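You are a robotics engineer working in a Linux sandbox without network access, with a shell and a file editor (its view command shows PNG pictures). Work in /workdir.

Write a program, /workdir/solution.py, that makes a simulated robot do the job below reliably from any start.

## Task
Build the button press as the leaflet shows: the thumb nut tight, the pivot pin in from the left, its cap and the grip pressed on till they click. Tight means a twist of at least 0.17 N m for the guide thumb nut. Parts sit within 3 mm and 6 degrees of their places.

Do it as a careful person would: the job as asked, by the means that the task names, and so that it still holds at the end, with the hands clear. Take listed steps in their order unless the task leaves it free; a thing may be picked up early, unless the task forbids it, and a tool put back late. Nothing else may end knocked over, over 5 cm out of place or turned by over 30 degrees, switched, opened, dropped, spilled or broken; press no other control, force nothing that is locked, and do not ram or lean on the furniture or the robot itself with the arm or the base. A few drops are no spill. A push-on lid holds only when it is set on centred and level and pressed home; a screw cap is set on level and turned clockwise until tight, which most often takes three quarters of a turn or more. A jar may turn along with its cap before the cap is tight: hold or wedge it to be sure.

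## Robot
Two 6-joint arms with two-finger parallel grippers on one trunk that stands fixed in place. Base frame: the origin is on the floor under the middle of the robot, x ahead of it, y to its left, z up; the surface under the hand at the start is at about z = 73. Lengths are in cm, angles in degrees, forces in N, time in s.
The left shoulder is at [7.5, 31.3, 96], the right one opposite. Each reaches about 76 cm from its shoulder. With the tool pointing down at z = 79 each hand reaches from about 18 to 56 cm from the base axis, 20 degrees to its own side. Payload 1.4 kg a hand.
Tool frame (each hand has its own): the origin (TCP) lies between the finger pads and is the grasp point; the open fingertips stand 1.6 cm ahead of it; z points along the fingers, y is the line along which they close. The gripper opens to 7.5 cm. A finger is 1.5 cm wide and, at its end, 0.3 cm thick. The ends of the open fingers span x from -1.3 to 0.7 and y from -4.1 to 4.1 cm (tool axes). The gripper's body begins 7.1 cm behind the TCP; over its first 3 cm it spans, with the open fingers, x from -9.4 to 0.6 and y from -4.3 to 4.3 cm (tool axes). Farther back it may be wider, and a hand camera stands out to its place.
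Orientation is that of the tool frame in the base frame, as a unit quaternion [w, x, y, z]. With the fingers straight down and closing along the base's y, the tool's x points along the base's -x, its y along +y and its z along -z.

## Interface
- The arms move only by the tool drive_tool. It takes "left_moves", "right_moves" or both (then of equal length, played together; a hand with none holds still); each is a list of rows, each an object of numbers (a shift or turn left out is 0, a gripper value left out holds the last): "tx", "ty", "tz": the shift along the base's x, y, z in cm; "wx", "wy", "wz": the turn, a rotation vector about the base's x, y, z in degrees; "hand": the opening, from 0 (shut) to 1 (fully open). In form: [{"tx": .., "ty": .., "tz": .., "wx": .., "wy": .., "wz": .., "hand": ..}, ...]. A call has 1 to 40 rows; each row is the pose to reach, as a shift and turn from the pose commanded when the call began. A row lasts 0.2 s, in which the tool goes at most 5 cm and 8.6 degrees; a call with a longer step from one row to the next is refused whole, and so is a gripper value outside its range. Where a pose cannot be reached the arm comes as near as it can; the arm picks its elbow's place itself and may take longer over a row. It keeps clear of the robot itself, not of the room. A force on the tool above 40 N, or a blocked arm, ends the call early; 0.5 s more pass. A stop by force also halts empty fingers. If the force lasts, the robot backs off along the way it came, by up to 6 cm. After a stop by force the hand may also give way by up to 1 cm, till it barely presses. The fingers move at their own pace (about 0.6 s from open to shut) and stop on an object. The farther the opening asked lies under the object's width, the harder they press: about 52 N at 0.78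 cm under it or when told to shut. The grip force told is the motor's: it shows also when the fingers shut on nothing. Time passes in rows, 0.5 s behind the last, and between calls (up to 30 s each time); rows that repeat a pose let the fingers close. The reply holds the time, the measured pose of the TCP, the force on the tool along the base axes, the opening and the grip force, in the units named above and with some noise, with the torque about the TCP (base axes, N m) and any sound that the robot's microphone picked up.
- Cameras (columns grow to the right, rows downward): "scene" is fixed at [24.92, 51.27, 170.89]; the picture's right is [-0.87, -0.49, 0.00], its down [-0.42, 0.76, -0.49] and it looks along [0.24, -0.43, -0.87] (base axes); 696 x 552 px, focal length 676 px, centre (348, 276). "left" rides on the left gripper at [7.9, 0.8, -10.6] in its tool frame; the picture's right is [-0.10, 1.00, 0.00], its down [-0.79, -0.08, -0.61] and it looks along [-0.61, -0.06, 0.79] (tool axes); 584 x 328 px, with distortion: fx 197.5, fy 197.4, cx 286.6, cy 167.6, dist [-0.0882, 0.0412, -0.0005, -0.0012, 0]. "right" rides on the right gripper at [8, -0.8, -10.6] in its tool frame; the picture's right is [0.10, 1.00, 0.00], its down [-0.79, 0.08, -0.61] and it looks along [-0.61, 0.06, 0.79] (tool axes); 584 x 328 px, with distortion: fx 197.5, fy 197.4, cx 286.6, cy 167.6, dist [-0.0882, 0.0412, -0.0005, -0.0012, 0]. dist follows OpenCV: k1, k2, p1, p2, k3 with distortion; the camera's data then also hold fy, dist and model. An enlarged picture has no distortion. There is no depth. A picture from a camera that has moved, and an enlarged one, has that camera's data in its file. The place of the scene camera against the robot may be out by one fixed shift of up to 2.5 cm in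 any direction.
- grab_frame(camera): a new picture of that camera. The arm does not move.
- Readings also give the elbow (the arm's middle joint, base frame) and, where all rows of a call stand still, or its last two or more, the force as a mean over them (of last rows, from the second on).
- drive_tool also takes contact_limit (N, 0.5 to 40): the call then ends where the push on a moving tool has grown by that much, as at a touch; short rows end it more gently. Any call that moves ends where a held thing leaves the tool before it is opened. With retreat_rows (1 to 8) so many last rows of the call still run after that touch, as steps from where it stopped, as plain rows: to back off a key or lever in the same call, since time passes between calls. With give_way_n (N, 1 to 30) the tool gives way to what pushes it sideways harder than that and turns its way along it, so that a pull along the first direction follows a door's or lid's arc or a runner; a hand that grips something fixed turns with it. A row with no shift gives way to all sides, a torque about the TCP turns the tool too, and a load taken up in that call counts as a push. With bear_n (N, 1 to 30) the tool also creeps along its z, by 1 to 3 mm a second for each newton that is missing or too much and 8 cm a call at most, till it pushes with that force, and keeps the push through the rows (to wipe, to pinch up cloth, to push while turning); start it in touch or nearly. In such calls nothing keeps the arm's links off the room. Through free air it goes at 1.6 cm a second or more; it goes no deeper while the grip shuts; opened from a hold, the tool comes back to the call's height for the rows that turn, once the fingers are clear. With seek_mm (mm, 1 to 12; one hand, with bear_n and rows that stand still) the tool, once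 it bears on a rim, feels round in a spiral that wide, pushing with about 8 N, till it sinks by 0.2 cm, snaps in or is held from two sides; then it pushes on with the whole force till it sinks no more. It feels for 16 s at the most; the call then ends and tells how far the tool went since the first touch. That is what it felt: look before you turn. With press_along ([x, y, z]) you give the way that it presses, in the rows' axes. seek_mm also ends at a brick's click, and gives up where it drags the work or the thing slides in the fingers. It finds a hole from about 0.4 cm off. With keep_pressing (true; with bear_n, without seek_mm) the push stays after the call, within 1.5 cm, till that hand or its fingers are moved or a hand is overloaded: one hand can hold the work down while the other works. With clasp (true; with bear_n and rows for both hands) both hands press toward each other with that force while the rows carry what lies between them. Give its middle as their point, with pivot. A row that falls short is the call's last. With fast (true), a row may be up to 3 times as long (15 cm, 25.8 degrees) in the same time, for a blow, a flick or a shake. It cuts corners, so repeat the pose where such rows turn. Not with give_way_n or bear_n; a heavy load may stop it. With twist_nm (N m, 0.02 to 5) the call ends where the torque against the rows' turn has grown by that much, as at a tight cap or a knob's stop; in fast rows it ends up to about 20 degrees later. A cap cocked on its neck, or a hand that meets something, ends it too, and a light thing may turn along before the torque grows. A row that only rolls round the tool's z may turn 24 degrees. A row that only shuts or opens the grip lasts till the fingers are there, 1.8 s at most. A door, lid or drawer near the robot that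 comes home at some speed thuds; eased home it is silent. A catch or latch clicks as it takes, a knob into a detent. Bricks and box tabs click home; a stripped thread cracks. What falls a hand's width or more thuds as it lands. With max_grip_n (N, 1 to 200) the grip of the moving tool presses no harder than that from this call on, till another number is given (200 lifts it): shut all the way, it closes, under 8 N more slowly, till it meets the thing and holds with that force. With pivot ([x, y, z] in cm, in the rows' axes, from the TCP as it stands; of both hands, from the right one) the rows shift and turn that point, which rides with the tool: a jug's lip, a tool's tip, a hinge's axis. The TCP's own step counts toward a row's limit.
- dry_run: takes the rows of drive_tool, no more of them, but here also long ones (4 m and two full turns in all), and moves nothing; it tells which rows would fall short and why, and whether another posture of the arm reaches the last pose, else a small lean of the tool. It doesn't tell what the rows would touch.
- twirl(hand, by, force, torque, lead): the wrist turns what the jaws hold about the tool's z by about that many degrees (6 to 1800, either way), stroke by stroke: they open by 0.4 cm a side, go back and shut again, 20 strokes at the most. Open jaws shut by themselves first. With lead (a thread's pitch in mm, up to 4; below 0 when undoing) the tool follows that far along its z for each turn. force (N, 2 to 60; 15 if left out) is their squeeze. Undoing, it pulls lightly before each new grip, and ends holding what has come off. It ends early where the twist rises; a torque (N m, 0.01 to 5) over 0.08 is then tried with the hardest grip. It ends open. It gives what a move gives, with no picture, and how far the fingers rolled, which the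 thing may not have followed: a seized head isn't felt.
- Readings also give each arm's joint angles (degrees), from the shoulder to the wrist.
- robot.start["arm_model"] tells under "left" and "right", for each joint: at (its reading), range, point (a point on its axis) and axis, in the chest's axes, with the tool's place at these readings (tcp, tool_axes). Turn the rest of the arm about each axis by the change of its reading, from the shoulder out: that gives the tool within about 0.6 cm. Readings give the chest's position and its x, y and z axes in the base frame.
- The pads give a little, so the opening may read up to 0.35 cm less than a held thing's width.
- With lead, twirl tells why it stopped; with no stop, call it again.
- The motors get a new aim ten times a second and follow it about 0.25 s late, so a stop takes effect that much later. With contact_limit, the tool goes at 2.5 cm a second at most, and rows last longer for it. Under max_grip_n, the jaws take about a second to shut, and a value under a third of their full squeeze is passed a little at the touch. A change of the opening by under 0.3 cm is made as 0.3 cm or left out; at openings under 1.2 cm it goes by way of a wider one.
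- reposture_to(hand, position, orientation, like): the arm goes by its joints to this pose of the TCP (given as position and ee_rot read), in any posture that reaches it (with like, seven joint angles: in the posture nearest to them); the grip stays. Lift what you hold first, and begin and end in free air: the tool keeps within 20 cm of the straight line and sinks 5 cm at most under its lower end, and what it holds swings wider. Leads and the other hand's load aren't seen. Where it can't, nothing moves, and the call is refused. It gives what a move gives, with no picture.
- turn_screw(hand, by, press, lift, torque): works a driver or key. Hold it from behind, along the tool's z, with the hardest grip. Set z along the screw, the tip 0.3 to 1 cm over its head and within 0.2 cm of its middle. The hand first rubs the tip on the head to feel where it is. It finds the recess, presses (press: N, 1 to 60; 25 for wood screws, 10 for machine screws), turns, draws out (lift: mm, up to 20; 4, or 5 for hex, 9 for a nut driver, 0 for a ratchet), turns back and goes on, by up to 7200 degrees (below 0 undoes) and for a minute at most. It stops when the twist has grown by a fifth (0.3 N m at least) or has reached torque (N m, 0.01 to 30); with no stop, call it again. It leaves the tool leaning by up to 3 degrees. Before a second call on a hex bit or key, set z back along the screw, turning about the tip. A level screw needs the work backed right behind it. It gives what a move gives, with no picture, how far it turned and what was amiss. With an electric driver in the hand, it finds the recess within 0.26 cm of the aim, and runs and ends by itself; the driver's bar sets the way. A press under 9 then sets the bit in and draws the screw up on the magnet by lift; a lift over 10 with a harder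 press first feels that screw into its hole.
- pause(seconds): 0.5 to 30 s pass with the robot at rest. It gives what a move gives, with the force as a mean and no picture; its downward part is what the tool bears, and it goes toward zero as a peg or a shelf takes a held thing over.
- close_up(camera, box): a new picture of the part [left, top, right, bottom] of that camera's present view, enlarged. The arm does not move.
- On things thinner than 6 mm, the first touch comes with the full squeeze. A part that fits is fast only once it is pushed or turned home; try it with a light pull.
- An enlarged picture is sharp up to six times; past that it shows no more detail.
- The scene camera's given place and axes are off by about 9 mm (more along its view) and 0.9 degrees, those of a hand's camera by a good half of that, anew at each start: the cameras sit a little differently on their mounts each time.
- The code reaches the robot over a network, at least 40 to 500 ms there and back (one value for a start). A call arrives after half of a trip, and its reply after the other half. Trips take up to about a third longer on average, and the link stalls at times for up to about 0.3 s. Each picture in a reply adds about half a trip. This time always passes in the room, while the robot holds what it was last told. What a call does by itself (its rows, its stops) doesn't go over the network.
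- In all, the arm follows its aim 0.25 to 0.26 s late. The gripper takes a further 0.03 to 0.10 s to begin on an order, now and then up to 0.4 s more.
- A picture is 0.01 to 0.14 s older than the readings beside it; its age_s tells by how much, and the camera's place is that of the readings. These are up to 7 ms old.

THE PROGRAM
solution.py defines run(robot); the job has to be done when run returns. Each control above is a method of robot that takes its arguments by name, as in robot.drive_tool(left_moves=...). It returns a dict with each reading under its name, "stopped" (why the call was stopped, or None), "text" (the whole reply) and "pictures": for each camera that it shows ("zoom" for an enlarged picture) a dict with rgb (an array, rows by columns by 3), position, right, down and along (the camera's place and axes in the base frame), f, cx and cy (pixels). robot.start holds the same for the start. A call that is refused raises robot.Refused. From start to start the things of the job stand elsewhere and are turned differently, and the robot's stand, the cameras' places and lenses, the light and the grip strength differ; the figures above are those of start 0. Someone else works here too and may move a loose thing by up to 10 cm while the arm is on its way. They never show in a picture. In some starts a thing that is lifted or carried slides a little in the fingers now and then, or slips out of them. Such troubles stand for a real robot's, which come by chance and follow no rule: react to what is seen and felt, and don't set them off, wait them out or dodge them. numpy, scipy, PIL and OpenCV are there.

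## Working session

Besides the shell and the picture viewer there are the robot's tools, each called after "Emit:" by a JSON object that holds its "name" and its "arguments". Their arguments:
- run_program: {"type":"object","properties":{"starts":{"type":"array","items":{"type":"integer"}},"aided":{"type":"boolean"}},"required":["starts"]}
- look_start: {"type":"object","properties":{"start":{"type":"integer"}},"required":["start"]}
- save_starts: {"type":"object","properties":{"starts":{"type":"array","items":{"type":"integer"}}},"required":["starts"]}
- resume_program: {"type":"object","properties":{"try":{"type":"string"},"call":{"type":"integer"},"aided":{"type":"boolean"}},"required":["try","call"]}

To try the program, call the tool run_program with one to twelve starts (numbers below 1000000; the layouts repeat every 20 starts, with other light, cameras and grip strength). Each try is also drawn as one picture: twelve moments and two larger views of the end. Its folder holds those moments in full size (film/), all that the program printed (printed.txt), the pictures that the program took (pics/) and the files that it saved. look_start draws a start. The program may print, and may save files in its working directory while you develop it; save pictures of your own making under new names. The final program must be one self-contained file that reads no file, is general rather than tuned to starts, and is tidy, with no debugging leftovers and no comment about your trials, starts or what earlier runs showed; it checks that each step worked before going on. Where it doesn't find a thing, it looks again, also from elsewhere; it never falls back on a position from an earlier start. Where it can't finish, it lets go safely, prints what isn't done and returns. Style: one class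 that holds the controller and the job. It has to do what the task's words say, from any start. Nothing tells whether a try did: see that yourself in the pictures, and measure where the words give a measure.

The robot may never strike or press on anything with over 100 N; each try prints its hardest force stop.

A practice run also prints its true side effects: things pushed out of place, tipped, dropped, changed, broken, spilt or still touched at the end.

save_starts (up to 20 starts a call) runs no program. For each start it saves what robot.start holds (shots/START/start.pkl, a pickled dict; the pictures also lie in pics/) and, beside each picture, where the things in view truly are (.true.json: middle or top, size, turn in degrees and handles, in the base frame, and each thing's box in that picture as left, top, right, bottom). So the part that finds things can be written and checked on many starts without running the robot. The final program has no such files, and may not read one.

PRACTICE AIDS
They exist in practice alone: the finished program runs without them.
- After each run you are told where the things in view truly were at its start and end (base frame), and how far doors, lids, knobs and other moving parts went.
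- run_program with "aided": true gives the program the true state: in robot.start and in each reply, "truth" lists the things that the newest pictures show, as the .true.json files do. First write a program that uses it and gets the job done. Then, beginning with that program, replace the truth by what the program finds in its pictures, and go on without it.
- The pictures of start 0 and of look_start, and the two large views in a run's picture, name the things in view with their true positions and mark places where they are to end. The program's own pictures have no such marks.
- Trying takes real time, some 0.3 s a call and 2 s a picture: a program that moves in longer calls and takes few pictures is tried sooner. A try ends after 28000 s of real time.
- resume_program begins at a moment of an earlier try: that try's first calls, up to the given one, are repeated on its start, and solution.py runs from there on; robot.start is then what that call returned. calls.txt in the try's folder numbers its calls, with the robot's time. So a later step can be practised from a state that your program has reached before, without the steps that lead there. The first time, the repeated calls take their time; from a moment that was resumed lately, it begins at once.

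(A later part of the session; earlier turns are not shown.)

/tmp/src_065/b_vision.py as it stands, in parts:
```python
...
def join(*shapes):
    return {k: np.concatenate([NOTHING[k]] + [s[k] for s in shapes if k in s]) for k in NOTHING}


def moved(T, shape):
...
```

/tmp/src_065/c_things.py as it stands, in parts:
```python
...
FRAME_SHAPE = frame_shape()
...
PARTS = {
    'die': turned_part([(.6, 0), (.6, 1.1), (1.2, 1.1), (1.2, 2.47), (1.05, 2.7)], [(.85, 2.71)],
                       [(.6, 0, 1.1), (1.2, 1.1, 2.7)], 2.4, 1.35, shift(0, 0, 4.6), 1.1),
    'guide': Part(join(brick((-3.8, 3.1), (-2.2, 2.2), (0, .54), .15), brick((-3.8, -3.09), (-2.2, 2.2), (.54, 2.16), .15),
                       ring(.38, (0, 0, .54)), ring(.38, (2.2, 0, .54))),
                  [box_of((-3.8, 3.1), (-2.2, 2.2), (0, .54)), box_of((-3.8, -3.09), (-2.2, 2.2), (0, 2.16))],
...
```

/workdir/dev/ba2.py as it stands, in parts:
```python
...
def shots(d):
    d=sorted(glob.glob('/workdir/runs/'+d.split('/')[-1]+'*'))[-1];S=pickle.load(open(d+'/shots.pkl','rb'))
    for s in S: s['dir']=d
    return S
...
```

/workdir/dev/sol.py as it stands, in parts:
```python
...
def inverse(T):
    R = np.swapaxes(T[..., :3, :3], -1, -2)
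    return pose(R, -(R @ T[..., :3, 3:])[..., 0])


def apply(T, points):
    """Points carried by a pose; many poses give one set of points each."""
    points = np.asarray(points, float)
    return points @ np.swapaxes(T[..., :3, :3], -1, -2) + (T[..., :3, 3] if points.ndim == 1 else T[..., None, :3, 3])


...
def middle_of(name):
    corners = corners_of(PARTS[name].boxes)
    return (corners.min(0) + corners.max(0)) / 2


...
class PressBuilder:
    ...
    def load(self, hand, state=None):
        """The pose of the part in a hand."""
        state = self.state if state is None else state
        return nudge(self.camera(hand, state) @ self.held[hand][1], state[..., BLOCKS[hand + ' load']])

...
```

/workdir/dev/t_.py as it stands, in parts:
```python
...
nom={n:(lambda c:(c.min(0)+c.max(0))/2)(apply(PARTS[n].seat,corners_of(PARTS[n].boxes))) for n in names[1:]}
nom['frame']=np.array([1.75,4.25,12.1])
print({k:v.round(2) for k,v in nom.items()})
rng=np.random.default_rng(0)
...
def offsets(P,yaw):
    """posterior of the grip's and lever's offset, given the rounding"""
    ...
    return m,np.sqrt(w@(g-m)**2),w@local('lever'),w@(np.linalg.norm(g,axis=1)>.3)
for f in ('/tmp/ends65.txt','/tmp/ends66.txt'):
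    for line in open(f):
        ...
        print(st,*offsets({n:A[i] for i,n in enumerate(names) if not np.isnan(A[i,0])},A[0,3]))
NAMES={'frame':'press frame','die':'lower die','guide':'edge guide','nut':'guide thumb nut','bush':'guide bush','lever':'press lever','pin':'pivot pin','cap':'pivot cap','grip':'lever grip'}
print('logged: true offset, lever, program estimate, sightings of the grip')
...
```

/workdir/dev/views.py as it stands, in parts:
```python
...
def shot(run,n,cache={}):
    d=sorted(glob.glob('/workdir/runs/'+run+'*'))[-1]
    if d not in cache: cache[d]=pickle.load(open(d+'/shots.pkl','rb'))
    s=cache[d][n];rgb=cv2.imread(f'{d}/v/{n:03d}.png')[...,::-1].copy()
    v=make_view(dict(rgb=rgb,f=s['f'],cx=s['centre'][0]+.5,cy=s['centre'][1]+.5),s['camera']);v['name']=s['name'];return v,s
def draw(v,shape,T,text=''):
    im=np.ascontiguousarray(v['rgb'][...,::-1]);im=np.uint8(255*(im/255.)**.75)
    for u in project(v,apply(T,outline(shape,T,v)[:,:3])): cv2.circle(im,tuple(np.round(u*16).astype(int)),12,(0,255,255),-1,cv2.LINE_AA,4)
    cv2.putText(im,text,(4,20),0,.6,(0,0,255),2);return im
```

```bash
cd /workdir; cat src/d_core.py | sed -n 400,700p
```

```text
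        def straightened(way):
            for last in range(len(way) - 1, 0, -1):
                if last == 1 or advance(way[0], way[last]) is way[last]:
                    return way[:1] + straightened(way[last:])
            return way

        def eased(way):
            for _ in range(250 if hand in self.held else 50):
                i = self.random.integers(1, len(way) - 1)
                before, corner, after = way[i - 1:i + 2]
                moved_to = corner + self.random.random() ** 2 * (before + after - 2 * corner) / 2 + 4 * self.random.normal(size=6)
                better = self.toil(hand, [before, moved_to, after]) < self.toil(hand, [before, corner, after])
                if (better and self.spare_angle(hand, moved_to) > 3
                        and advance(before, moved_to) is moved_to and advance(moved_to, after) is after):
                    way[i] = moved_to
            return way

        if advance(start, goal) is goal:
            return [start, goal]
        trees = [[start]], [[goal]]
        for attempt in range(700):
            margin, width, ceiling = max(3 - attempt / 200, 1.2), min(12 + attempt / 4, 45), ceiling + .06
            via = start + self.random.random() * (goal - start) + width * (self.random.normal(size=6) - [0, .5, 0, 0, 0, 0])
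            via, ways = np.clip(via, *ROAMING), []
            for tree in trees[::(-1) ** attempt]:
                way = min(tree, key=lambda way: np.sum(((way[-1] - via) * SWEEP) ** 2))
                reached = advance(way[-1], via)
                if reached is not via and np.abs(reached - way[-1]).max() < 2:
                    break
                tree.append(way + [reached])
                ways.append(tree[-1])
                via = reached
            if len(ways) == 2 and ways[0][-1] is ways[1][-1]:
                out, back = ways[::(-1) ** attempt]
                way = straightened(out + back[-2::-1])
                way = [q for a, b in zip(way, way[1:]) for q in np.linspace(a, b, 4)[:3]] + [goal]
                way, margin = straightened(straightened(way[::-1])[::-1]), 3.
                return eased(way) if len(way) > 2 else way
        raise Trouble(f'no free way for the {hand} hand')

    def best_route(self, hand, *task):
        """A route; for a load, the best of a few."""
        routes = [self.route(hand, *task)]
        for _ in range(3 * (hand in self.held and len(routes[0]) > 2)):
            with suppress(Trouble):
                routes.append(self.route(hand, *task))
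        return min(routes, key=lambda corners: self.toil(hand, corners))

    # ------------------------------------------------------------ motion

    def drive(self, aims, gaps=None, **options):
        """Plays aims (for each hand, poses as the motors read them) and gaps as rows; tells whether all were played."""
        count = len(next(iter(aims.values())))
        paths, sources = {hand: [] for hand in aims}, []
        for i in range(count):
            steps = {hand: (paths[hand][-1] if i else self.aim[hand], aims[hand][i]) for hand in aims}
            sizes = np.array([np.linalg.norm(between(*step).reshape(2, 3), axis=1) for step in steps.values()])
            sources += [i] * (1 + int((sizes / [4.8, 8.3]).max()))
            for hand, step in steps.items():
                paths[hand] += list(blend(*step, sources.count(i)))
        for first in range(0, len(sources), 40):
            moves, chunk = {}, slice(first, first + 40)
            for hand, path in paths.items():
                rows, origin = np.array(path[chunk]), self.aim[hand]
                values = np.c_[rows[:, :3, 3] - origin[:3, 3], rotvec(rows[:, :3, :3] @ origin[:3, :3].T)]
                if gaps and hand in gaps:
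                    values = np.c_[values, np.clip(np.broadcast_to(gaps[hand], count)[sources[chunk]] / FULL_GAP, 0, 1)]
                moves[hand + '_moves'] = [dict(zip(('tx', 'ty', 'tz', 'wx', 'wy', 'wz', 'hand'), row)) for row in values.tolist()]
            try:
                reply = self.note(self.robot.drive_tool(**moves, **options))
            except self.robot.Refused as refusal:
                raise Trouble(f'a move was refused: {refusal}') from refusal
            short = reply['stopped'] or 'out of reach' in reply['text']
            for hand, path in paths.items():
                self.aim[hand] = path[chunk][-1]
                if short:
                    self.aim_here(hand, reply)
                self.note_flanks(hand)
            if 'blocked (' in str(short):
                raise Trouble('an arm has met something')
            if short:
                return False
        return True

    def aim_here(self, hand, reply):
        """Makes the pose that a reply tells of the commanded one, which is not known after a stop."""
        self.aim[hand] = forward(hand, self.read[hand])
        try:
            self.note(self.robot.reposture_to(hand=hand, position=reply[hand + '_position'], orientation=reply[hand + '_ee_rot'],
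                                              like=reply[hand + '_joint angles']))
        except self.robot.Refused:
            self.aim[hand] = forward(hand, self.read[hand] + self.lag[hand].mean(0))

    def burden(self, hand, q):
        """By how much the joints' aims must lead to bear the held part."""
        if hand not in self.held:
            return np.zeros(6)
        name = self.held[hand][0]
        return give(hand, q, apply(self.in_hand(hand), balance_of(name)), WEIGHT[name] * Z)

    def aims_for(self, hand, qs):
        """Joint aims that lead the joints through qs by as much as their friction and their load hold them back."""
        at = self.joints(hand) - self.offsets(hand)
        aim = at + self.lag[hand].mean(0)
        aims, ways = [], np.zeros(6)
        for q in qs - self.offsets(hand):
            going = np.abs(q - at) > .06
            ways = np.where(going, np.sign(q - at), ways)
            at = np.where(going, q, at)
            aim = np.where(going, at + np.where(ways > 0, self.lag[hand][1], self.lag[hand][0]), aim)
            aims.append(np.clip(aim + self.burden(hand, at), LOWEST, HIGHEST))
        return np.array(aims), ways

    def follow(self, hand, qs, gap=None, free=True, **options):
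        """Goes through joint angles, a row each; in free air it learns how far the joints lag."""
        before = self.joints(hand)
        aims, ways = self.aims_for(hand, qs)
        done = self.drive({hand: forward(hand, aims)}, None if gap is None else {hand: gap}, **options)
        if done and free:
            lag, lead = self.lag[hand], self.lead(hand) - self.burden(hand, self.joints(hand))
            for j in np.flatnonzero(ways):
                edge = int(ways[j] > 0)
                stuck = abs(self.joints(hand)[j] - before[j]) < .12 and len(qs) < 3
                change = np.clip(lead[j] - lag[edge, j], -.6, .6)
                lag[:, j] += change * np.where(np.arange(2) == edge, .5, 0 if stuck else .2)
                lag[1 - edge, j] = lag[edge, j] - ways[j] * np.clip(lag[1, j] - lag[0, j], .3, 3)
            np.clip(lag, -2.5, 2.5, lag)
        return done

    def paced(self, hand, corners, speed, boxes=()):
        """Rows along a way through joint angles, starting and ending gently, and slower near the boxes."""
        dense = np.vstack([np.linspace(a, b, 30) for a, b in zip(corners, corners[1:])])
        T = forward(hand, dense)
        steps = between(T[:-1], T[1:]).reshape(-1, 2, 3)
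        speed = speed * np.clip(self.room(hand, dense[1:], self.gap[hand], boxes, True)[1] / 5, .45, 1)
        length = np.r_[0, np.cumsum((np.linalg.norm(steps, axis=2) / [4.4, 7.6]).max(1) / speed + 1e-9)]
        count = int(np.ceil(length[-1] + 1.2))
        pace = np.minimum(np.minimum(np.arange(count) + 1, count - np.arange(count)) * .4, 1)
        marks = np.cumsum(pace) / pace.sum() * length[-1]
        return np.array([np.interp(marks, length, column) for column in dense.T]).T

    def travel(self, hand, goal, gap=None, without=()):
        """Goes to a posture around all obstacles, and sets the fingers' gap on the way."""
        boxes = self.obstacles(hand, without)
        self.lag[hand] = np.clip(self.lag[hand], USUAL_LAG - .5, USUAL_LAG + .5)
        for _ in range(3):
            out = self.way_out(hand, self.joints(hand), self.gap[hand], boxes)
            into = self.way_out(hand, goal, self.gap[hand] if gap is None else gap, boxes)[::-1]
            corners = self.best_route(hand, out[-1], into[0], max(self.gap[hand], gap or 0), boxes)
            first = self.paced(hand, out, .4) if len(out) > 1 else out[:0]
            rest = self.paced(hand, corners, .45 if hand in self.held else 1., boxes)
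            rest = np.r_[rest, self.paced(hand, into, .3)] if len(into) > 1 else rest
            if gap is None or not len(first):
                done = self.follow(hand, np.r_[first, rest], gap)
            else:
                done = self.follow(hand, first) and self.follow(hand, rest, gap)
            if done:
                return
            self.check_load(hand)
        raise Trouble(f'the {hand} hand was stopped on its way')

    def check_load(self, hand):
        if hand in self.held:
            name = self.held[hand][0]
            if self.gap[hand] < max(width_of(name, inverse(self.in_hand(hand))) - .7, .2):
                self.forget(name)
                raise Lost(f'the {name} slipped out of the {hand} hand')

    def slide(self, hand, T, step=.8, gap=None, free=True, **options):
        """Moves the tool straight to a pose."""
        here = self.tool(hand)
        size = np.linalg.norm(between(here, T).reshape(2, 3), axis=1) / [step, 4 * step]
        return self.follow(hand, joints_for(hand, blend(here, T, 1 + int(size.max())))[0], gap, free, **options)

    def correct(self, hand, T, point, axis, within):
        """One small step that takes a point of the tool to where the pose T has it; False if it is there already.

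        Joints stick below a fifth of a degree, so only those with more to do are moved."""
        weight = np.diag([1 / within] * 3 + [1 / .9] * 3)
        if axis is not None:
            weight[:3, :3] -= .6 * np.outer(axis, axis) / within
        q, here = self.joints(hand), self.tool(hand)
        error = weight @ np.r_[apply(T, point) - apply(here, point), rotvec(T[:3, :3] @ here[:3, :3].T)]
        J, choices = weight @ jacobian(hand, q, point), []
        for pattern in range(1, 64):
            used = (pattern >> np.arange(6)) & 1 > 0
            step = np.zeros(6)
            step[used] = np.linalg.lstsq(J[:, used], error, rcond=1e-3)[0]
            if np.abs(step[used]).min() > .17:
                choices.append((np.sum((error - J @ step) ** 2) + .13 ** 2 * np.sum(J[:, used] ** 2), step))
        if not choices or np.linalg.norm(error.reshape(2, 3), axis=1).max() < 1:
            return False
        self.follow(hand, q[None] + min(choices, key=lambda choice: choice[0])[1])
        return True

    def settle(self, hand, T, point=(0, 0, 0), axis=None, within=.06):
        """Corrects the tool till a point of it is where the pose T has it; along axis it may be further off."""
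        for slack in (1, 1, 1, 1.4, 1.8, 2.3, 3):
            if not self.correct(hand, T, point, axis, within * slack):
                break

    def push(self, hand, T, point, forces, torque=(0, 0, 0), **options):
        """Aims at the tool poses T while a point of the tool pushes with the forces, a row each."""
        return self.drive({hand: self.pushing(hand, T, point, forces, torque)}, **options)

    def pushing(self, hand, T, point, forces, torque=(0, 0, 0)):
        qs = np.broadcast_to(joints_for(hand, T)[0], (len(forces), 6))
        leads = [give(hand, q, point, *load) for q, *load in zip(qs, forces, np.broadcast_to(torque, (len(qs), 3)))]
        return forward(hand, np.clip(self.aims_for(hand, qs)[0] + leads, LOWEST, HIGHEST))

    def trace(self, hand, T, P, keys):
        """Moves the pose P, which rides with the tool, by keys of: rows, shift and turn from T, and force, in the axes of T."""
        keys = np.array([np.r_[0, between(T, self.tool(hand) @ P), 0, 0, 0], *keys], float)
        marks = np.cumsum(keys[:, 0])
        rows = np.array([np.interp(np.arange(1, marks[-1] + 1), marks, column) for column in keys.T[1:]]).T
        self.push(hand, nudge(T, rows[:, :6]) @ inverse(P), P[:3, 3], rows[:, 6:] @ T[:3, :3].T)

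    def set_gap(self, hand, gap, **options):
        self.drive({hand: self.aim[hand][None]}, {hand: gap}, **options)

    def gripping(self, hand):
        return self.gap[hand] > .5 and self.grip[hand] > 5

    def out_of_sight(self, hand):
        """The folded posture in which an arm hides the least from the scene camera."""
        points, eye = np.r_[WORK_AREA[::4] + Z, WORK_AREA[::8] + 20 * Z], self.camera('scene')[:3, 3]
        choices = [np.r_[swing * SIDE[hand], FOLDED] for swing in (55, 70, 85, 100)]
        shares = [hidden(points, eye, shadow_of(self.arm_boxes(hand, q, 0))['solids'], .5).mean() for q in choices]
        return choices[np.argmin(shares + .02 * np.arange(4))]

    def park(self, hand):
        """Folds an arm away to its side, and the other one first if that is in its way."""
        other = OTHER[hand]
        blocked = self.room(hand, self.folded[hand], self.gap[hand], self.arm_boxes(other))[1] < 2 and not self.gripping(other)
        for arm in [other] * int(blocked) + [hand]:
            if np.abs(self.joints(arm) - self.folded[arm]).max() > 8:
                self.travel(arm, self.folded[arm])

    def park_both(self):
        """Folds both arms away, as far as they get."""
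        for hand in [*SIDE] * 2:
            with suppress(Trouble):
                self.park(hand)

    # ------------------------------------------------------------ viewpoints

    def viewpoints(self, hand, point, distances, count=400, without=()):
        """Postures in free air from which the hand's camera looks at a point."""
        draw = self.random.uniform
        R = tool_axes(heading(point - arm_base(hand)) + draw(-70, 70, count), draw(-5, 75, count), draw(-90, 90, count))
        eye = (pose(R) @ self.mount(hand))[:, :3]
        sight = unit(eye[..., 2] - .25 * eye[..., 1])
        q, spare = self.reach(hand, pose(R, point - sight * draw(*distances, (count, 1)) - eye[..., 3]))
        q = q[spare > 5]
        return q[self.room(hand, q, self.gap[hand], self.obstacles(hand, without) + self.unknown(), True)[1] > 3]

    def calibrate(self, hand, count=5):
        """Learns an arm's errors from views of its fingers and of the frame."""
        centre = apply(self.frame(), (0, 4, 13))
        choices = self.viewpoints(hand, centre, (23, 32), 900)
        choices = choices[forward(hand, choices)[:, 2, 3] > TABLE + 19]
        taken, good, mounted = [], 0, False
        while good < count:
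            if len(taken) > good + 3 or not len(choices):
                raise Trouble(f'the {hand} camera does not see the frame')
            near = np.abs(choices - self.joints(hand)).max(1)
            novel = np.min([np.linalg.norm((choices - q) * [2, 1, 1, 1, 1.3, .8], axis=1) for q in taken], 0) if taken else 0
            taken.append(choices[np.argmax(novel - .5 * near)])
            self.travel(hand, taken[-1], 5.)
            mounted = mounted or self.see_fingers(hand)
            good += self.see_frame(self.look(hand, centre, 13), 5. if good < 2 else 0.)

    def watch(self, hand, goal, point, marks, anew):
        """Puts the free hand where its camera sees a point and some marks near it across this hand's line of sight.

        It keeps clear of this arm, also when that has gone on to the goal posture."""
        helper, arm = OTHER[hand], self.arm_boxes(hand) + self.arm_boxes(hand, goal)
        solids, line = self.cover(helper, [self.held[hand][0], self.focus])['solids'], point - self.camera(hand)[:3, 3]
        last = point - self.camera(helper)[:3, 3]

        def worth(q):
            eye = (forward(helper, q) @ self.mount(helper))[:3, 3]
            seen = 1 - hidden(marks, eye, solids).mean() - .5 * (anew and angle(point - eye, last) < 25)
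            return 3 * seen + np.sin(np.radians(angle(point - eye, line))) - np.linalg.norm(point - eye) / 30

        here = apply(inverse(self.camera(helper)), point)
        if (np.abs(here[:2] / here[2] + [0, .3]).max() < .4 and here[2] > 0 and worth(self.joints(helper)) > 2.9
                and self.room(helper, self.joints(helper), self.gap[helper], arm)[1] > 3):
            return
        choices = self.viewpoints(helper, point, (16, 27), 700)
        choices = choices[self.room(helper, choices, self.gap[helper], arm, True)[1] > 3.5][:60]
        for q in sorted(choices, key=lambda q: np.abs(q - self.joints(helper)).max() / 300 - worth(q))[:1]:
            self.travel(helper, q, 6.)
```

```bash
cd /workdir; grep -n "def view_from_near" -A32 src/e_find.py; grep -n "def close_on\|def go_over\|def best_of\|def grasp_worth" -A24 src/f_parts.py | head -130; cat res.sh; cat dev/off.py; cat dev/views.py
```

```text
270:    def view_from_near(self, point, marks, without, anew):
271-        """Puts a hand where its camera sees a point, and most marks, obliquely from near, and from elsewhere if anew."""
272-        solids, choices = self.cover('scene', [*without, 'arms'])['solids'], []
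273-        for distances, hand in product(((17, 32), (30, 48)), SIDE):
274-            for q in self.viewpoints(hand, point, distances, 700, ['arm'])[:50] if len(choices) < 20 or distances[0] < 20 else ():
275-                eye = (forward(hand, q) @ self.mount(hand))[:3, 3]
276-                cost = 4 * hidden(marks, eye, solids, .4).mean() + abs(angle(eye - point, Z) - 50) / 50
277-                cost += np.linalg.norm(eye - point) / 20 + .6 * anew * (angle(eye - point, self.camera(hand)[:3, 3] - point) < 25)
278-                choices.append((cost + np.abs(q - self.joints(hand)).max() / 200 + self.random.random() / 5, hand, q))
279-        if not choices:
280-            raise Trouble('there is no room to look from near')
281-        _, hand, q = min(choices, key=lambda choice: choice[0])
282-        self.clear_of(hand, q)
283-        self.travel(hand, q, FULL_GAP)
284-        return hand
285-
286-    def match_from_near(self, name, any_way, anew):
287-        """The worth, pose and name of what a near view shows at a part's place: itself or a missing one of like size."""
288-        T = self.loose[name]
289-        point = apply(T, middle_of(name))
290-        hand = self.view_from_near(point, apply(T, core_of(name))[::3], [name], anew)
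291-        view = self.covered(self.look(hand, point, 3.5 + .6 * size_of(name)), name)
292-        ground = shift(0, 0, self.ground(view, point))
293-        rests = {other: list(ground @ RESTS[other][:None if any_way else 1]) for other in ALIKE
294-                 if other in self.missing() and name in ALIKE}
295-        as_found = [shift(point * [-1, -1, 0]) @ T] * (not any_way or name in IN_BLOCK)
296-        rests[name] = as_found + list(ground @ RESTS[name]) * any_way
297-        return max(((*self.match_at(other, view, point, rests[other]), other) for other in rests), key=lambda found: found[0])
298-
299-    def inspect_loose(self, name, any_way):
300-        """Makes sure from near that a part is there and which way up it lies; an unclear view is followed by another."""
301-        try:
302-            worth, seen, best = self.match_from_near(name, any_way, False)
542:    def grasp_worth(self, hand, grasps, gap, without, way=None, enough=20):
543-        """For tool poses in the frame's axes: how well the hand gets there and pushes that way; 0 where it can't."""
544-        q, spare = self.reach(hand, np.array([self.frame() @ grasps @ shift(0, 0, -back) for back in (0, 2.5)]))
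545-        able, worth = np.flatnonzero((spare.min(0) > 3) & (np.abs(q[0, :, 4]) < 72)), np.zeros(len(grasps))
546-        for i, room in zip(able, self.room(hand, q[:, able], gap, self.obstacles(hand, without))[0].min(0) if len(able) else ()):
547-            if room > -.1:
548-                force = enough if way is None else min(self.strength(hand, q[0, i], way), enough)
549-                worth[i] = force + 6 * min(room, 1) + min(spare[:, i].min(), 12) / 4 + self.random.random()
550-        return worth * .9 ** self.dislike(hand, self.frame() @ grasps)
551-
552-    @staticmethod
553:    def best_of(worths, grasps):
554-        hand = max(worths, key=lambda hand: worths[hand].max())
555-        if worths[hand].max() < 12:
556-            raise Trouble('no hand can take hold of the press')
557-        return hand, grasps[worths[hand].argmax()]
558-
559:    def go_over(self, hand, grasp, gap, back, alone=True):
560-        """Brings a hand to back cm short of a tool pose in the frame's axes, and looks at the frame from there."""
561-        q = self.reach(hand, self.frame() @ grasp @ shift(0, 0, -back))[0]
562-        if alone:
563-            self.clear_of(hand, q)
564-        self.travel(hand, q, gap)
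565-        if not self.look_at_frame(hand, apply(self.frame() @ grasp, PINCH), 10, .5):
566-            self.check_frame()
567-
568:    def close_on(self, hand, grasp, width, squeeze=200):
569-        self.slide(hand, self.frame() @ grasp, .7)
570-        self.settle(hand, self.frame() @ grasp, PINCH, within=.1)
571-        self.set_gap(hand, 0, max_grip_n=squeeze)
572-        if abs(self.gap[hand] - width) > .5:
573-            raise Trouble(f'the {hand} hand did not get hold')
574-
575-    def brace(self, hand, name, way, enough):
576-        """Closes a hand on a seated part, in a posture from which it can push that way."""
577-        part = PARTS[name]
578-        grasps = part.seat @ GRASPS[name].reshape(-1, 4, 4)
579-        grasp = self.best_of({hand: self.grasp_worth(hand, grasps, part.width + 1.2, [name], way, enough)}, grasps)[1]
580-        self.go_over(hand, grasp, part.width + 1.4, 2.5, False)
581-        self.close_on(hand, grasp, part.width)
582-
583-    def press(self, hand, way, helper, counter, share, levels):
584-        """One hand pushes ever harder, and the other with a share of that the counter way, till it snaps."""
585-        starts = {arm: self.tool(arm) for arm in SIDE}
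586-        most = self.strength(helper, self.joints(helper), counter)
587-        for level in levels:
588-            forces = level * np.array([.2, .45, .7, .9, 1, 1, 1, .75, .5, .25, 0, 0])
589-            holds = np.clip(share(np.maximum(forces, np.roll(forces, -1) * (forces > 0))), 0, most)
590-            self.drive({hand: self.pushing(hand, starts[hand], PINCH, np.outer(forces, way)),
591-                        helper: self.pushing(helper, starts[helper], PINCH, np.outer(holds, counter))})
592-            if self.snapped() or max(np.linalg.norm((self.tool(arm) - starts[arm])[:3, 3]) for arm in SIDE) > 2.5:
#!/bin/bash
# res.sh RUN TAG : build a resume solution
cd /workdir; s=${1##*start}; (cat dev/res.py; echo "RESUME={$s:'/workdir/runs/$1/cp/$2.pkl'}"; [ -n "$3" ] && cat $3) > /tmp/tail.py; python build.py /tmp/tail.py; grep "CHECKPOINT $2 " runs/$1/log.txt
"""offline builder from saved starts (true layout)"""
import sys,pickle,json,time,glob
__name0=__name__
G={'__name__':'offline'}
exec(open('/workdir/dev/sol.py').read()+'\n'+open('/workdir/dev/spy.py').read(),G)
globals().update({k:v for k,v in G.items() if not k.startswith('__')})
from lay import truth
class Fake:
    Refused=Exception
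    def __init__(s,n): s.start=pickle.load(open(f'/workdir/shots/{n}/start.pkl','rb'))
def make(n):
    s=Spy(Fake(n));s.robot.truth={k:dict(v,centre=v.get('centre',v.get('middle'))) for k,v in truth(n).items()}
    s.frame_anchor=s.true_frame();s.true_parts()
    if 'block' not in s.loose: a,b=s.loose['pin'][:3,3],s.loose['die'][:3,3];s.loose['block']=pose(turn(2,heading(b-a)),[*a[:2],73])
    for h in SIDE: s.read[h]=np.array([50.*SIDE[h],-55,135,45,0,0])
    return s
def at(x,y,yaw): return pose(turn(2,yaw),[x,y,73])@shift(-FRAME_MIDDLE)
def load(run,tag):
    d=sorted(glob.glob('/workdir/runs/'+run+'*'))[-1];f=Fake(0);f.start['pictures']=pickle.load(open(f'{d}/cp/{tag}.pkl','rb'))['lens'];s=Spy(f);s.restore(f'{d}/cp/{tag}.pkl');return s
from off import *
def shot(run,n,cache={}):
    d=sorted(glob.glob('/workdir/runs/'+run+'*'))[-1]
    if d not in cache: cache[d]=pickle.load(open(d+'/shots.pkl','rb'))
    s=cache[d][n];rgb=cv2.imread(f'{d}/v/{n:03d}.png')[...,::-1].copy()
    v=make_view(dict(rgb=rgb,f=s['f'],cx=s['centre'][0]+.5,cy=s['centre'][1]+.5),s['camera']);v['name']=s['name'];return v,s
def draw(v,shape,T,text=''):
    im=np.ascontiguousarray(v['rgb'][...,::-1]);im=np.uint8(255*(im/255.)**.75)
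    for u in project(v,apply(T,outline(shape,T,v)[:,:3])): cv2.circle(im,tuple(np.round(u*16).astype(int)),12,(0,255,255),-1,cv2.LINE_AA,4)
    cv2.putText(im,text,(4,20),0,.6,(0,0,255),2);return im
```

```bash
cd /workdir; for r in 060_start212 062_start213 063_start220; do echo == $r; awk '/snap_grip/{f=1} f' runs/$r/log.txt | cut -c1-190 | tail -28; done
```

```text
== 060_start212
[#949 t=1542 real=2615 cpu=245] snap_grip [] True
   v417 right frame ok 0.66 [ 0.01 -0.01  0.01  0.01 -0.01 -0.02]
   v418 right focus grip True 0.57 [ 0.04  0.08 -0.17 -1.35 -1.44 -0.22]
[#954 t=1558 real=2630 cpu=246] see_seated ['grip'] True
[#954 t=1558 real=2630 cpu=246] centre_lever [] None
[#954 t=1558 real=2630 cpu=246] DONE grip (array([  0.28, -10.93,  22.6 ]), 90, -89.0)
[#954 t=1558 real=2630 cpu=246] CHECKPOINT grip call 954
   v419 scene frame ok 0.68 [-0.19  0.17  0.   -0.    0.   -1.14]
[#957 t=1563 real=2636 cpu=248] survey 2 pics; sought [] errors {'block': 1.9} frame [ 49.38 -10.4  -90.55] ([48.6, -9.5], -89.0, 0)
[#957 t=1563 real=2636 cpu=248] STEP die
   v421 left frame ok 0.52 [-0.    0.01 -0.   -0.   -0.   -0.07]
   v422 left focus die True 0.73 [ 0.01  0.02  0.01 -0.06  0.01 -0.  ]
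[#960 t=1570 real=2643 cpu=249] see_seated ['die'] True
[#960 t=1570 real=2643 cpu=249] DONE die (array([-0.02,  0.08,  5.9 ]), 0, -148.0)
[#960 t=1570 real=2643 cpu=249] CHECKPOINT die2 call 960
[#961 t=1576 real=2646 cpu=249] END
== 062_start213
[#1045 t=1780 real=2490 cpu=246] snap_grip [] True
   v468 right frame ok 0.57 [-0.01  0.    0.   -0.01 -0.    0.  ]
   v469 right focus grip True 0.88 [ 0.04  0.15 -0.11 -0.48 -0.03  0.04]
[#1050 t=1802 real=2501 cpu=247] see_seated ['grip'] True
[#1050 t=1802 real=2501 cpu=247] centre_lever [] None
[#1050 t=1802 real=2501 cpu=247] DONE grip (array([  0.18, -10.92,  22.6 ]), 91, -89.0)
[#1050 t=1802 real=2501 cpu=247] CHECKPOINT grip call 1050
   v470 scene frame ok 0.56 [-0.17  0.16  0.   -0.    0.01 -1.06]
[#1053 t=1810 real=2509 cpu=249] survey 2 pics; sought [] errors {} frame [ 47.2  -10.37 -88.55] ([47.9, -10.5], -89.0, 0)
[#1053 t=1810 real=2509 cpu=249] STEP die
   v472 left frame ok 0.65 [-0.01 -0.01  0.    0.    0.    0.06]
   v473 left focus die True 0.70 [ 0.02  0.03  0.04 -0.04  0.11 -0.  ]
[#1056 t=1819 real=2513 cpu=250] see_seated ['die'] True
[#1056 t=1819 real=2513 cpu=250] DONE die (array([-0.02,  0.08,  5.9 ]), 0, 56.0)
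[#1056 t=1819 real=2513 cpu=250] CHECKPOINT die2 call 1056
[#1057 t=1826 real=2516 cpu=250] END
== 063_start220
[#981 t=1828 real=2903 cpu=383] snap_grip [] True
   v428 left frame ok 0.61 [ 0.    0.   -0.   -0.   -0.   -0.01]
   v429 left focus grip True 0.83 [ 0.1   0.14 -0.08 -0.55  0.65 -0.34]
[#986 t=1848 real=2917 cpu=385] see_seated ['grip'] True
   v430 left frame ok 0.69 [ 0.    0.01 -0.01 -0.01 -0.   -0.02]
   settle in 4 [0.35 0.46 0.49 0.16 0.13 0.13]
   v431 left frame ok 0.42 [ 0. -0.  0. -0. -0.  0.]
   v432 left focus grip True 0.67 [ 0.49  0.21 -0.16 -0.4  -0.07 -0.34]
[#1001 t=1878 real=2941 cpu=388] see_seated ['grip'] True
   v433 left frame ok 0.64 [ 0.01  0.01 -0.01 -0.   -0.   -0.01]
   settle in 5 [0.56 0.47 0.28 0.31 0.19 0.13 0.13]
   v434 left frame ok 0.50 [ 0.    0.    0.   -0.    0.   -0.01]
   v435 left focus grip True 0.65 [ 0.02  0.13 -0.08 -0.53 -1.4  -0.34]
[#1017 t=1902 real=2962 cpu=390] see_seated ['grip'] True
[#1017 t=1902 real=2962 cpu=390] centre_lever [] None
[#1017 t=1902 real=2962 cpu=390] DONE grip (array([  0.21, -11.07,  22.6 ]), 90, -94.0)
[#1017 t=1902 real=2962 cpu=390] CHECKPOINT grip call 1017
   v436 scene frame ok 0.57 [ 0.  0.  0.  0.  0. -0.]
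   v438 block loose 0.78 [ 0.05 -0.03 -0.02]
[#1021 t=1910 real=2972 cpu=392] survey 3 pics; sought [] errors {} frame [ 44.24  -7.42 -86.45] ([45.2, -6.4], -85.0, 0)
[#1021 t=1910 real=2972 cpu=392] STEP die
   v439 right frame ok 0.69 [-0. -0. -0.  0.  0. -0.]
   v440 right focus die True 0.79 [-0.02 -0.04  0.03 -0.06 -0.12  0.  ]
[#1024 t=1918 real=2977 cpu=393] see_seated ['die'] True
[#1024 t=1918 real=2977 cpu=393] DONE die (array([-0.03, -0.01,  5.9 ]), 0, -158.0)
[#1024 t=1918 real=2977 cpu=393] CHECKPOINT die2 call 1024
[#1025 t=1924 real=2980 cpu=393] END
```

```bash
cd /workdir/dev; cat > t2.py <<'E'
import numpy as np,glob,pickle,re
from sol import *
exec(open('t_.py').read().split("for f in ('/tmp/ends65")[0].replace("print({k","0 and print({k"))
NAMES={'frame':'press frame','die':'lower die','guide':'edge guide','nut':'guide thumb nut','bush':'guide bush','lever':'press lever','pin':'pivot pin','cap':'pivot cap','grip':'lever grip'}
for d in sorted(glob.glob('../runs/0[56][0-9]_*')):
    try: S=pickle.load(open(d+'/shots.pkl','rb'));log=open(d+'/log.txt').read()
    except Exception: continue
    if 'DONE grip' not in log: continue
    v=re.findall(r'v(\d+) (\w+) focus grip True ([\d.]+)',log)
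    if not v or len(S)<=int(v[-1][0]): continue
    s=S[int(v[-1][0])]
    T=S[-1]['truth'];P={k:T[n]['centre'] for k,n in NAMES.items()}
    m,sd,l,p=offsets(P,T['press frame']['yaw'])
    est=apply(S[-1]['seated']['grip'],middle_of('grip'))-nom['grip']
    eye=apply(inverse(s['frame']),s['camera'][:3,3])-nom['grip']
    print(d[8:],v[-1],'true',m,'lever',l,'est',est,'err %.2f'%(est[0]-m[0]),'eye',eye.round(0),'yaws',T['press lever']['yaw']-T['press frame']['yaw'])
E
python t2.py
```

```text
052_start110 ('461', 'left', '0.78') true [0.05 0.17] lever [0.07 0.15] est [ 0.04  0.09 -0.22] err -0.01 eye [-12.   8.  12.] yaws 0.0
052_start124 ('455', 'right', '0.75') true [0.   0.07] lever [0.06 0.05] est [-0.03  0.08 -0.18] err -0.03 eye [  8. -12.  13.] yaws 0.0
052_start126 ('445', 'left', '0.89') true [0.17 0.06] lever [0.05 0.07] est [ 0.06  0.14 -0.13] err -0.11 eye [-14.  -4.  13.] yaws 0.0
052_start142 ('445', 'right', '0.56') true [0.02 0.11] lever [0.06 0.13] est [-0.07  0.06 -0.21] err -0.08 eye [ -2. -11.  16.] yaws 0.0
052_start143 ('385', 'right', '0.81') true [0.08 0.11] lever [0.13 0.12] est [ 0.04  0.   -0.2 ] err -0.04 eye [12. -4. 13.] yaws 0.0
052_start147 ('471', 'right', '0.74') true [-0.08  0.13] lever [0.01 0.14] est [-0.07 -0.01 -0.14] err 0.00 eye [  7. -13.  10.] yaws 0.0
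052_start149 ('441', 'right', '0.67') true [0.11 0.07] lever [0.07 0.08] est [ 0.05  0.   -0.23] err -0.06 eye [ -3. -11.  11.] yaws 0.0
052_start154 ('582', 'right', '0.72') true [-0.09 -0.1 ] lever [ 0.01 -0.1 ] est [-0.04 -0.22 -0.12] err 0.05 eye [  4. -13.  14.] yaws -1.0
052_start157 ('422', 'right', '0.87') true [0.01 0.17] lever [0.03 0.08] est [ 0.02 -0.02 -0.17] err 0.00 eye [14. -8. 13.] yaws 0.0
052_start159 ('548', 'right', '0.72') true [0.14 0.1 ] lever [0.08 0.11] est [ 0.05  0.09 -0.21] err -0.09 eye [  6. -10.  15.] yaws 1.0
055_start145 ('485', 'right', '0.82') true [0.16 0.1 ] lever [0.07 0.12] est [ 0.02  0.06 -0.2 ] err -0.14 eye [  9. -10.  15.] yaws 0.0
055_start160 ('839', 'right', '0.67') true [-0.07  0.13] lever [-0.04  0.03] est [-0.08 -0.03 -0.21] err -0.02 eye [ -1. -13.  11.] yaws -1.0
055_start161 ('703', 'right', '0.65') true [0.14 0.08] lever [-0.   0.1] est [ 0.09 -0.05 -0.14] err -0.05 eye [  4. -13.  12.] yaws 0.0
055_start163 ('527', 'right', '0.75') true [0.16 0.07] lever [0.15 0.08] est [-0.02  0.12 -0.22] err -0.18 eye [  8. -13.  12.] yaws 0.0
055_start164 ('745', 'right', '0.62') true [nan nan] lever [nan nan] est [-0.09 -0.04 -0.12] err nan eye [ -5. -13.  14.] yaws 0.0
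055_start166 ('455', 'right', '0.83') true [0.07 0.16] lever [0.04 0.06] est [ 0.11  0.   -0.13] err 0.04 eye [12. -5. 12.] yaws 0.0
055_start171 ('553', 'right', '0.80') true [-0.06  0.13] lever [-0.05  0.15] est [-0.12  0.01 -0.18] err -0.06 eye [12. -5. 14.] yaws 0.0
055_start172 ('458', 'right', '0.80') true [0.05 0.06] lever [0.05 0.1 ] est [ 0.02 -0.02 -0.18] err -0.03 eye [13. -9. 10.] yaws 0.0
055_start173 ('592', 'right', '0.85') true [0.05 0.11] lever [-0.04  0.13] est [-0.12  0.03 -0.24] err -0.17 eye [12. -5. 11.] yaws 0.0
055_start175 ('405', 'right', '0.69') true [0.01 0.12] lever [0.05 0.13] est [ 0.02 -0.06 -0.12] err 0.01 eye [  5. -14.  14.] yaws 0.0
055_start176 ('479', 'right', '0.78') true [0.08 0.17] lever [0.09 0.18] est [-0.06  0.09 -0.2 ] err -0.14 eye [12. -3. 13.] yaws 0.0
059_start160 ('417', 'right', '0.85') true [-0.   0.1] lever [-0.04  0.14] est [-0.16 -0.01 -0.19] err -0.16 eye [ 9. -9. 15.] yaws 0.0
059_start164 ('391', 'right', '0.77') true [0.04 0.13] lever [-0.03  0.05] est [ 0.06  0.   -0.16] err 0.02 eye [11. -9. 13.] yaws 0.0
059_start168 ('457', 'right', '0.83') true [0.03 0.14] lever [-0.04  0.14] est [-0.1   0.09 -0.24] err -0.12 eye [14. -0. 13.] yaws 0.0
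059_start182 ('377', 'left', '0.89') true [0.21 0.03] lever [0.11 0.08] est [ 0.13  0.06 -0.17] err -0.08 eye [-15.   2.  11.] yaws 1.0
059_start183 ('390', 'right', '0.83') true [0.17 0.09] lever [0.12 0.11] est [ 0.12  0.03 -0.26] err -0.04 eye [14. -5. 13.] yaws 0.0
059_start185 ('386', 'right', '0.63') true [-0.04  0.07] lever [-0.04  0.11] est [-0.15  0.14 -0.28] err -0.12 eye [  5. -10.  14.] yaws 0.0
059_start186 ('486', 'right', '0.62') true [-0.06  0.14] lever [-0.09  0.06] est [-0.1   0.05 -0.2 ] err -0.04 eye [  0. -12.  14.] yaws 0.0
059_start189 ('509', 'left', '0.88') true [-0.16  0.14] lever [0.01 0.14] est [-0.07  0.09 -0.17] err 0.10 eye [-15.  -4.  10.] yaws -1.0
059_start193 ('480', 'right', '0.82') true [0.17 0.08] lever [0.03 0.04] est [ 0.02  0.06 -0.19] err -0.15 eye [ 9. -8. 12.] yaws 181.0
059_start194 ('427', 'right', '0.58') true [0.14 0.06] lever [0.04 0.06] est [ 0.05  0.02 -0.23] err -0.09 eye [  1. -10.  14.] yaws 0.0
060_start181 ('532', 'right', '0.85') true [0.07 0.05] lever [-0.01  0.11] est [ 0.02  0.06 -0.17] err -0.05 eye [11. -8. 11.] yaws 0.0
060_start187 ('475', 'right', '0.76') true [-0.04  0.12] lever [-0.04  0.14] est [-0.12  0.02 -0.27] err -0.08 eye [  8. -10.  11.] yaws 0.0
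060_start197 ('433', 'right', '0.79') true [-0.01  0.14] lever [-0.09  0.09] est [-0.15  0.05 -0.2 ] err -0.15 eye [  8. -10.  11.] yaws 0.0
060_start198 ('564', 'right', '0.77') true [-0.03  0.14] lever [-0.02  0.08] est [ 0.08  0.05 -0.15] err 0.11 eye [15.  6. 13.] yaws 0.0
060_start199 ('529', 'right', '0.64') true [0.16 0.08] lever [0.12 0.09] est [ 0.1  -0.04 -0.19] err -0.06 eye [ -1. -14.  15.] yaws 0.0
060_start210 ('474', 'right', '0.75') true [-0.03  0.07] lever [0.01 0.1 ] est [-0.04  0.05 -0.22] err -0.00 eye [  6. -11.  13.] yaws -1.0
060_start211 ('430', 'right', '0.70') true [0.02 0.13] lever [-0.06  0.11] est [ 0.05 -0.03 -0.15] err 0.03 eye [  4. -13.  12.] yaws 0.0
060_start212 ('418', 'right', '0.57') true [0.36 0.15] lever [0.17 0.05] est [ 0.05  0.18 -0.16] err -0.31 eye [  1. -14.  12.] yaws 1.0
062_start196 ('462', 'right', '0.68') true [0.07 0.1 ] lever [0.02 0.11] est [ 0.05  0.08 -0.21] err -0.02 eye [ -6. -10.  14.] yaws 0.0
062_start200 ('465', 'right', '0.86') true [-0.03  0.08] lever [-0.05  0.05] est [-0.1   0.03 -0.24] err -0.07 eye [10. -7. 13.] yaws 0.0
062_start202 ('384', 'left', '0.88') true [0.03 0.06] lever [0.04 0.14] est [-0.01  0.09 -0.18] err -0.04 eye [-17.   1.  14.] yaws -1.0
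062_start203 ('411', 'right', '0.84') true [0.06 0.11] lever [0.11 0.12] est [ 0.1  -0.03 -0.18] err 0.04 eye [11. -6. 12.] yaws 0.0
062_start204 ('473', 'right', '0.77') true [0.19 0.13] lever [0.11 0.13] est [-0.01  0.07 -0.16] err -0.21 eye [14. -5. 13.] yaws 1.0
062_start205 ('401', 'right', '0.83') true [ 0.03 -0.06] lever [ 0.02 -0.06] est [ 0.06 -0.18 -0.16] err 0.03 eye [15. -2. 10.] yaws 0.0
062_start206 ('439', 'left', '0.55') true [-0.07  0.11] lever [-0.1   0.12] est [-0.04  0.29 -0.12] err 0.04 eye [ -6. -10.  13.] yaws 0.0
062_start209 ('523', 'right', '0.85') true [0.01 0.12] lever [-0.03  0.13] est [-0.17  0.04 -0.21] err -0.18 eye [13. -4. 11.] yaws 1.0
062_start213 ('469', 'right', '0.88') true [0.26 0.15] lever [0.18 0.15] est [-0.04  0.11 -0.18] err -0.29 eye [15.  3. 11.] yaws 1.0
062_start214 ('402', 'right', '0.70') true [-0.03  0.05] lever [0.01 0.07] est [-0.01 -0.11 -0.1 ] err 0.01 eye [  6. -11.  12.] yaws 0.0
062_start215 ('523', 'right', '0.78') true [0.2  0.04] lever [0.09 0.08] est [ 0.12  0.04 -0.18] err -0.08 eye [ 11. -11.  10.] yaws 1.0
063_start208 ('932', 'right', '0.47') true [0.   0.15] lever [0.03 0.15] est [ 0.04  0.06 -0.22] err 0.04 eye [  4. -12.  13.] yaws 180.0
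063_start216 ('521', 'right', '0.68') true [-0.07  0.15] lever [-0.02  0.15] est [-0.07  0.05 -0.21] err -0.01 eye [  8. -12.  13.] yaws -1.0
063_start217 ('462', 'left', '0.89') true [0.1 0.1] lever [0.1  0.11] est [ 0.06  0.06 -0.19] err -0.03 eye [-17.   4.  13.] yaws 0.0
063_start218 ('417', 'left', '0.79') true [0.06 0.12] lever [0.09 0.1 ] est [ 0.04  0.08 -0.19] err -0.01 eye [ -7. -13.  13.] yaws 0.0
063_start219 ('420', 'left', '0.61') true [-0.07  0.11] lever [-0.03  0.12] est [-0.12  0.08 -0.12] err -0.05 eye [ -5. -11.  12.] yaws 0.0
063_start220 ('435', 'left', '0.65') true [0.28 0.05] lever [0.13 0.09] est [ 0.07  0.08 -0.16] err -0.21 eye [-16.   8.  11.] yaws 1.0
063_start221 ('461', 'right', '0.56') true [0.11 0.05] lever [0.01 0.09] est [ 0.05 -0.1  -0.17] err -0.06 eye [ -0. -11.  14.] yaws 0.0
063_start222 ('404', 'right', '0.51') true [0.16 0.12] lever [0.09 0.07] est [ 0.04 -0.04 -0.15] err -0.12 eye [ -1. -14.  12.] yaws 0.0
063_start223 ('359', 'right', '0.80') true [0.08 0.09] lever [0.12 0.1 ] est [ 0.09  0.05 -0.22] err 0.01 eye [14. -5. 13.] yaws 0.0
063_start224 ('432', 'left', '0.85') true [-0.03  0.1 ] lever [-0.   0.1] est [ 0.    0.11 -0.2 ] err 0.03 eye [-16.  -0.  12.] yaws 0.0
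063_start225 ('747', 'right', '0.86') true [0.09 0.12] lever [-0.01  0.08] est [-0.06  0.1  -0.27] err -0.16 eye [ 10. -11.  14.] yaws 1.0
063_start226 ('440', 'right', '0.60') true [-0.11  0.12] lever [-0.12  0.12] est [-0.04  0.14 -0.32] err 0.07 eye [  1. -13.  14.] yaws 0.0
064_start227 ('434', 'right', '0.68') true [-0.14  0.12] lever [-0.04  0.14] est [-0.09 -0.01 -0.18] err 0.04 eye [  5. -13.  13.] yaws -1.0
064_start228 ('472', 'left', '0.63') true [0.14 0.04] lever [0.06 0.04] est [-0.05  0.15 -0.25] err -0.19 eye [  1. -12.  14.] yaws 0.0
064_start229 ('444', 'right', '0.84') true [0.02 0.1 ] lever [-0.   0.1] est [-0.02  0.03 -0.22] err -0.05 eye [12. -7. 11.] yaws 0.0
064_start230 ('427', 'right', '0.76') true [0.04 0.11] lever [0.05 0.13] est [-0.06 -0.02 -0.14] err -0.10 eye [10. -8. 12.] yaws 0.0
064_start231 ('473', 'left', '0.80') true [0.08 0.11] lever [0.03 0.15] est [-0.04  0.05 -0.17] err -0.11 eye [-16.   6.  12.] yaws 0.0
064_start232 ('435', 'right', '0.71') true [-0.16  0.14] lever [-0.1   0.07] est [-0.17  0.02 -0.18] err -0.01 eye [  5. -12.  12.] yaws 0.0
064_start233 ('660', 'left', '0.85') true [0.   0.12] lever [-0.06  0.05] est [-0.    0.06 -0.17] err -0.00 eye [-13.  -3.  12.] yaws 0.0
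064_start234 ('429', 'left', '0.75') true [0.02 0.13] lever [0.04 0.13] est [-0.02  0.18 -0.14] err -0.05 eye [-15.   7.  11.] yaws 0.0
064_start235 ('417', 'right', '0.57') true [-0.13  0.15] lever [-0.11  0.1 ] est [-0.15 -0.01 -0.16] err -0.02 eye [ -0. -15.  13.] yaws -1.0
064_start236 ('396', 'right', '0.64') true [-0.01  0.06] lever [-0.07  0.1 ] est [-0.01  0.04 -0.12] err 0.00 eye [  4. -11.  14.] yaws 0.0
064_start237 ('451', 'right', '0.65') true [-0.13  0.14] lever [-0.07  0.15] est [-0.05 -0.09 -0.1 ] err 0.07 eye [ -2. -16.  12.] yaws 0.0
064_start238 ('391', 'right', '0.79') true [-0.12  0.08] lever [-0.1   0.12] est [-0.04  0.09 -0.13] err 0.08 eye [13.  4. 12.] yaws 0.0<string>:20: RuntimeWarning: invalid value encountered in divide
```

```bash
cd /workdir/dev; cat > t3.py <<'E'
from views import *
ims=[]
for run,a,b in (('060_start212',417,418),('062_start213',468,469)):
    row=[]
    for n in (a,b):
        v,s=shot(run,n);s2=shot(run,b+1)[1]
        F=shot(run,b)[1]['frame'];v=dict(v,camera=shot(run,b)[1]['camera'])
        G=F@s2['seated']['grip']
        shape=join(moved(F,FRAME_SHAPE),moved(G,PARTS['grip'].shape),moved(F@PARTS['lever'].seat,PARTS['lever'].shape))
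        row.append(cv2.resize(draw(v,shape,np.eye(4),f'{run} {n}'),None,fx=1.5,fy=1.5))
    ims.append(np.hstack(row))
cv2.imwrite('/tmp/a.png',np.vstack(ims))
print(shot('060_start212',418)[1]['truth']['press frame'],shot('060_start212',418)[1]['truth']['lever grip'])
E
python t3.py
```

```text
{'name': 'press frame', 'centre': [48.6, -9.5, 85.1], 'size': [21.5, 20.5, 24.2], 'yaw': -89.0, 'tilt': 0, 'foot_top_z': [73.0, 97.1]} {'name': 'lever grip', 'centre': [33.4, -8.3, 95.6], 'size': [3.3, 3.3, 7.2], 'yaw': -89.0, 'tilt': 90, 'foot_top_z': [93.3, 97.9]}
```

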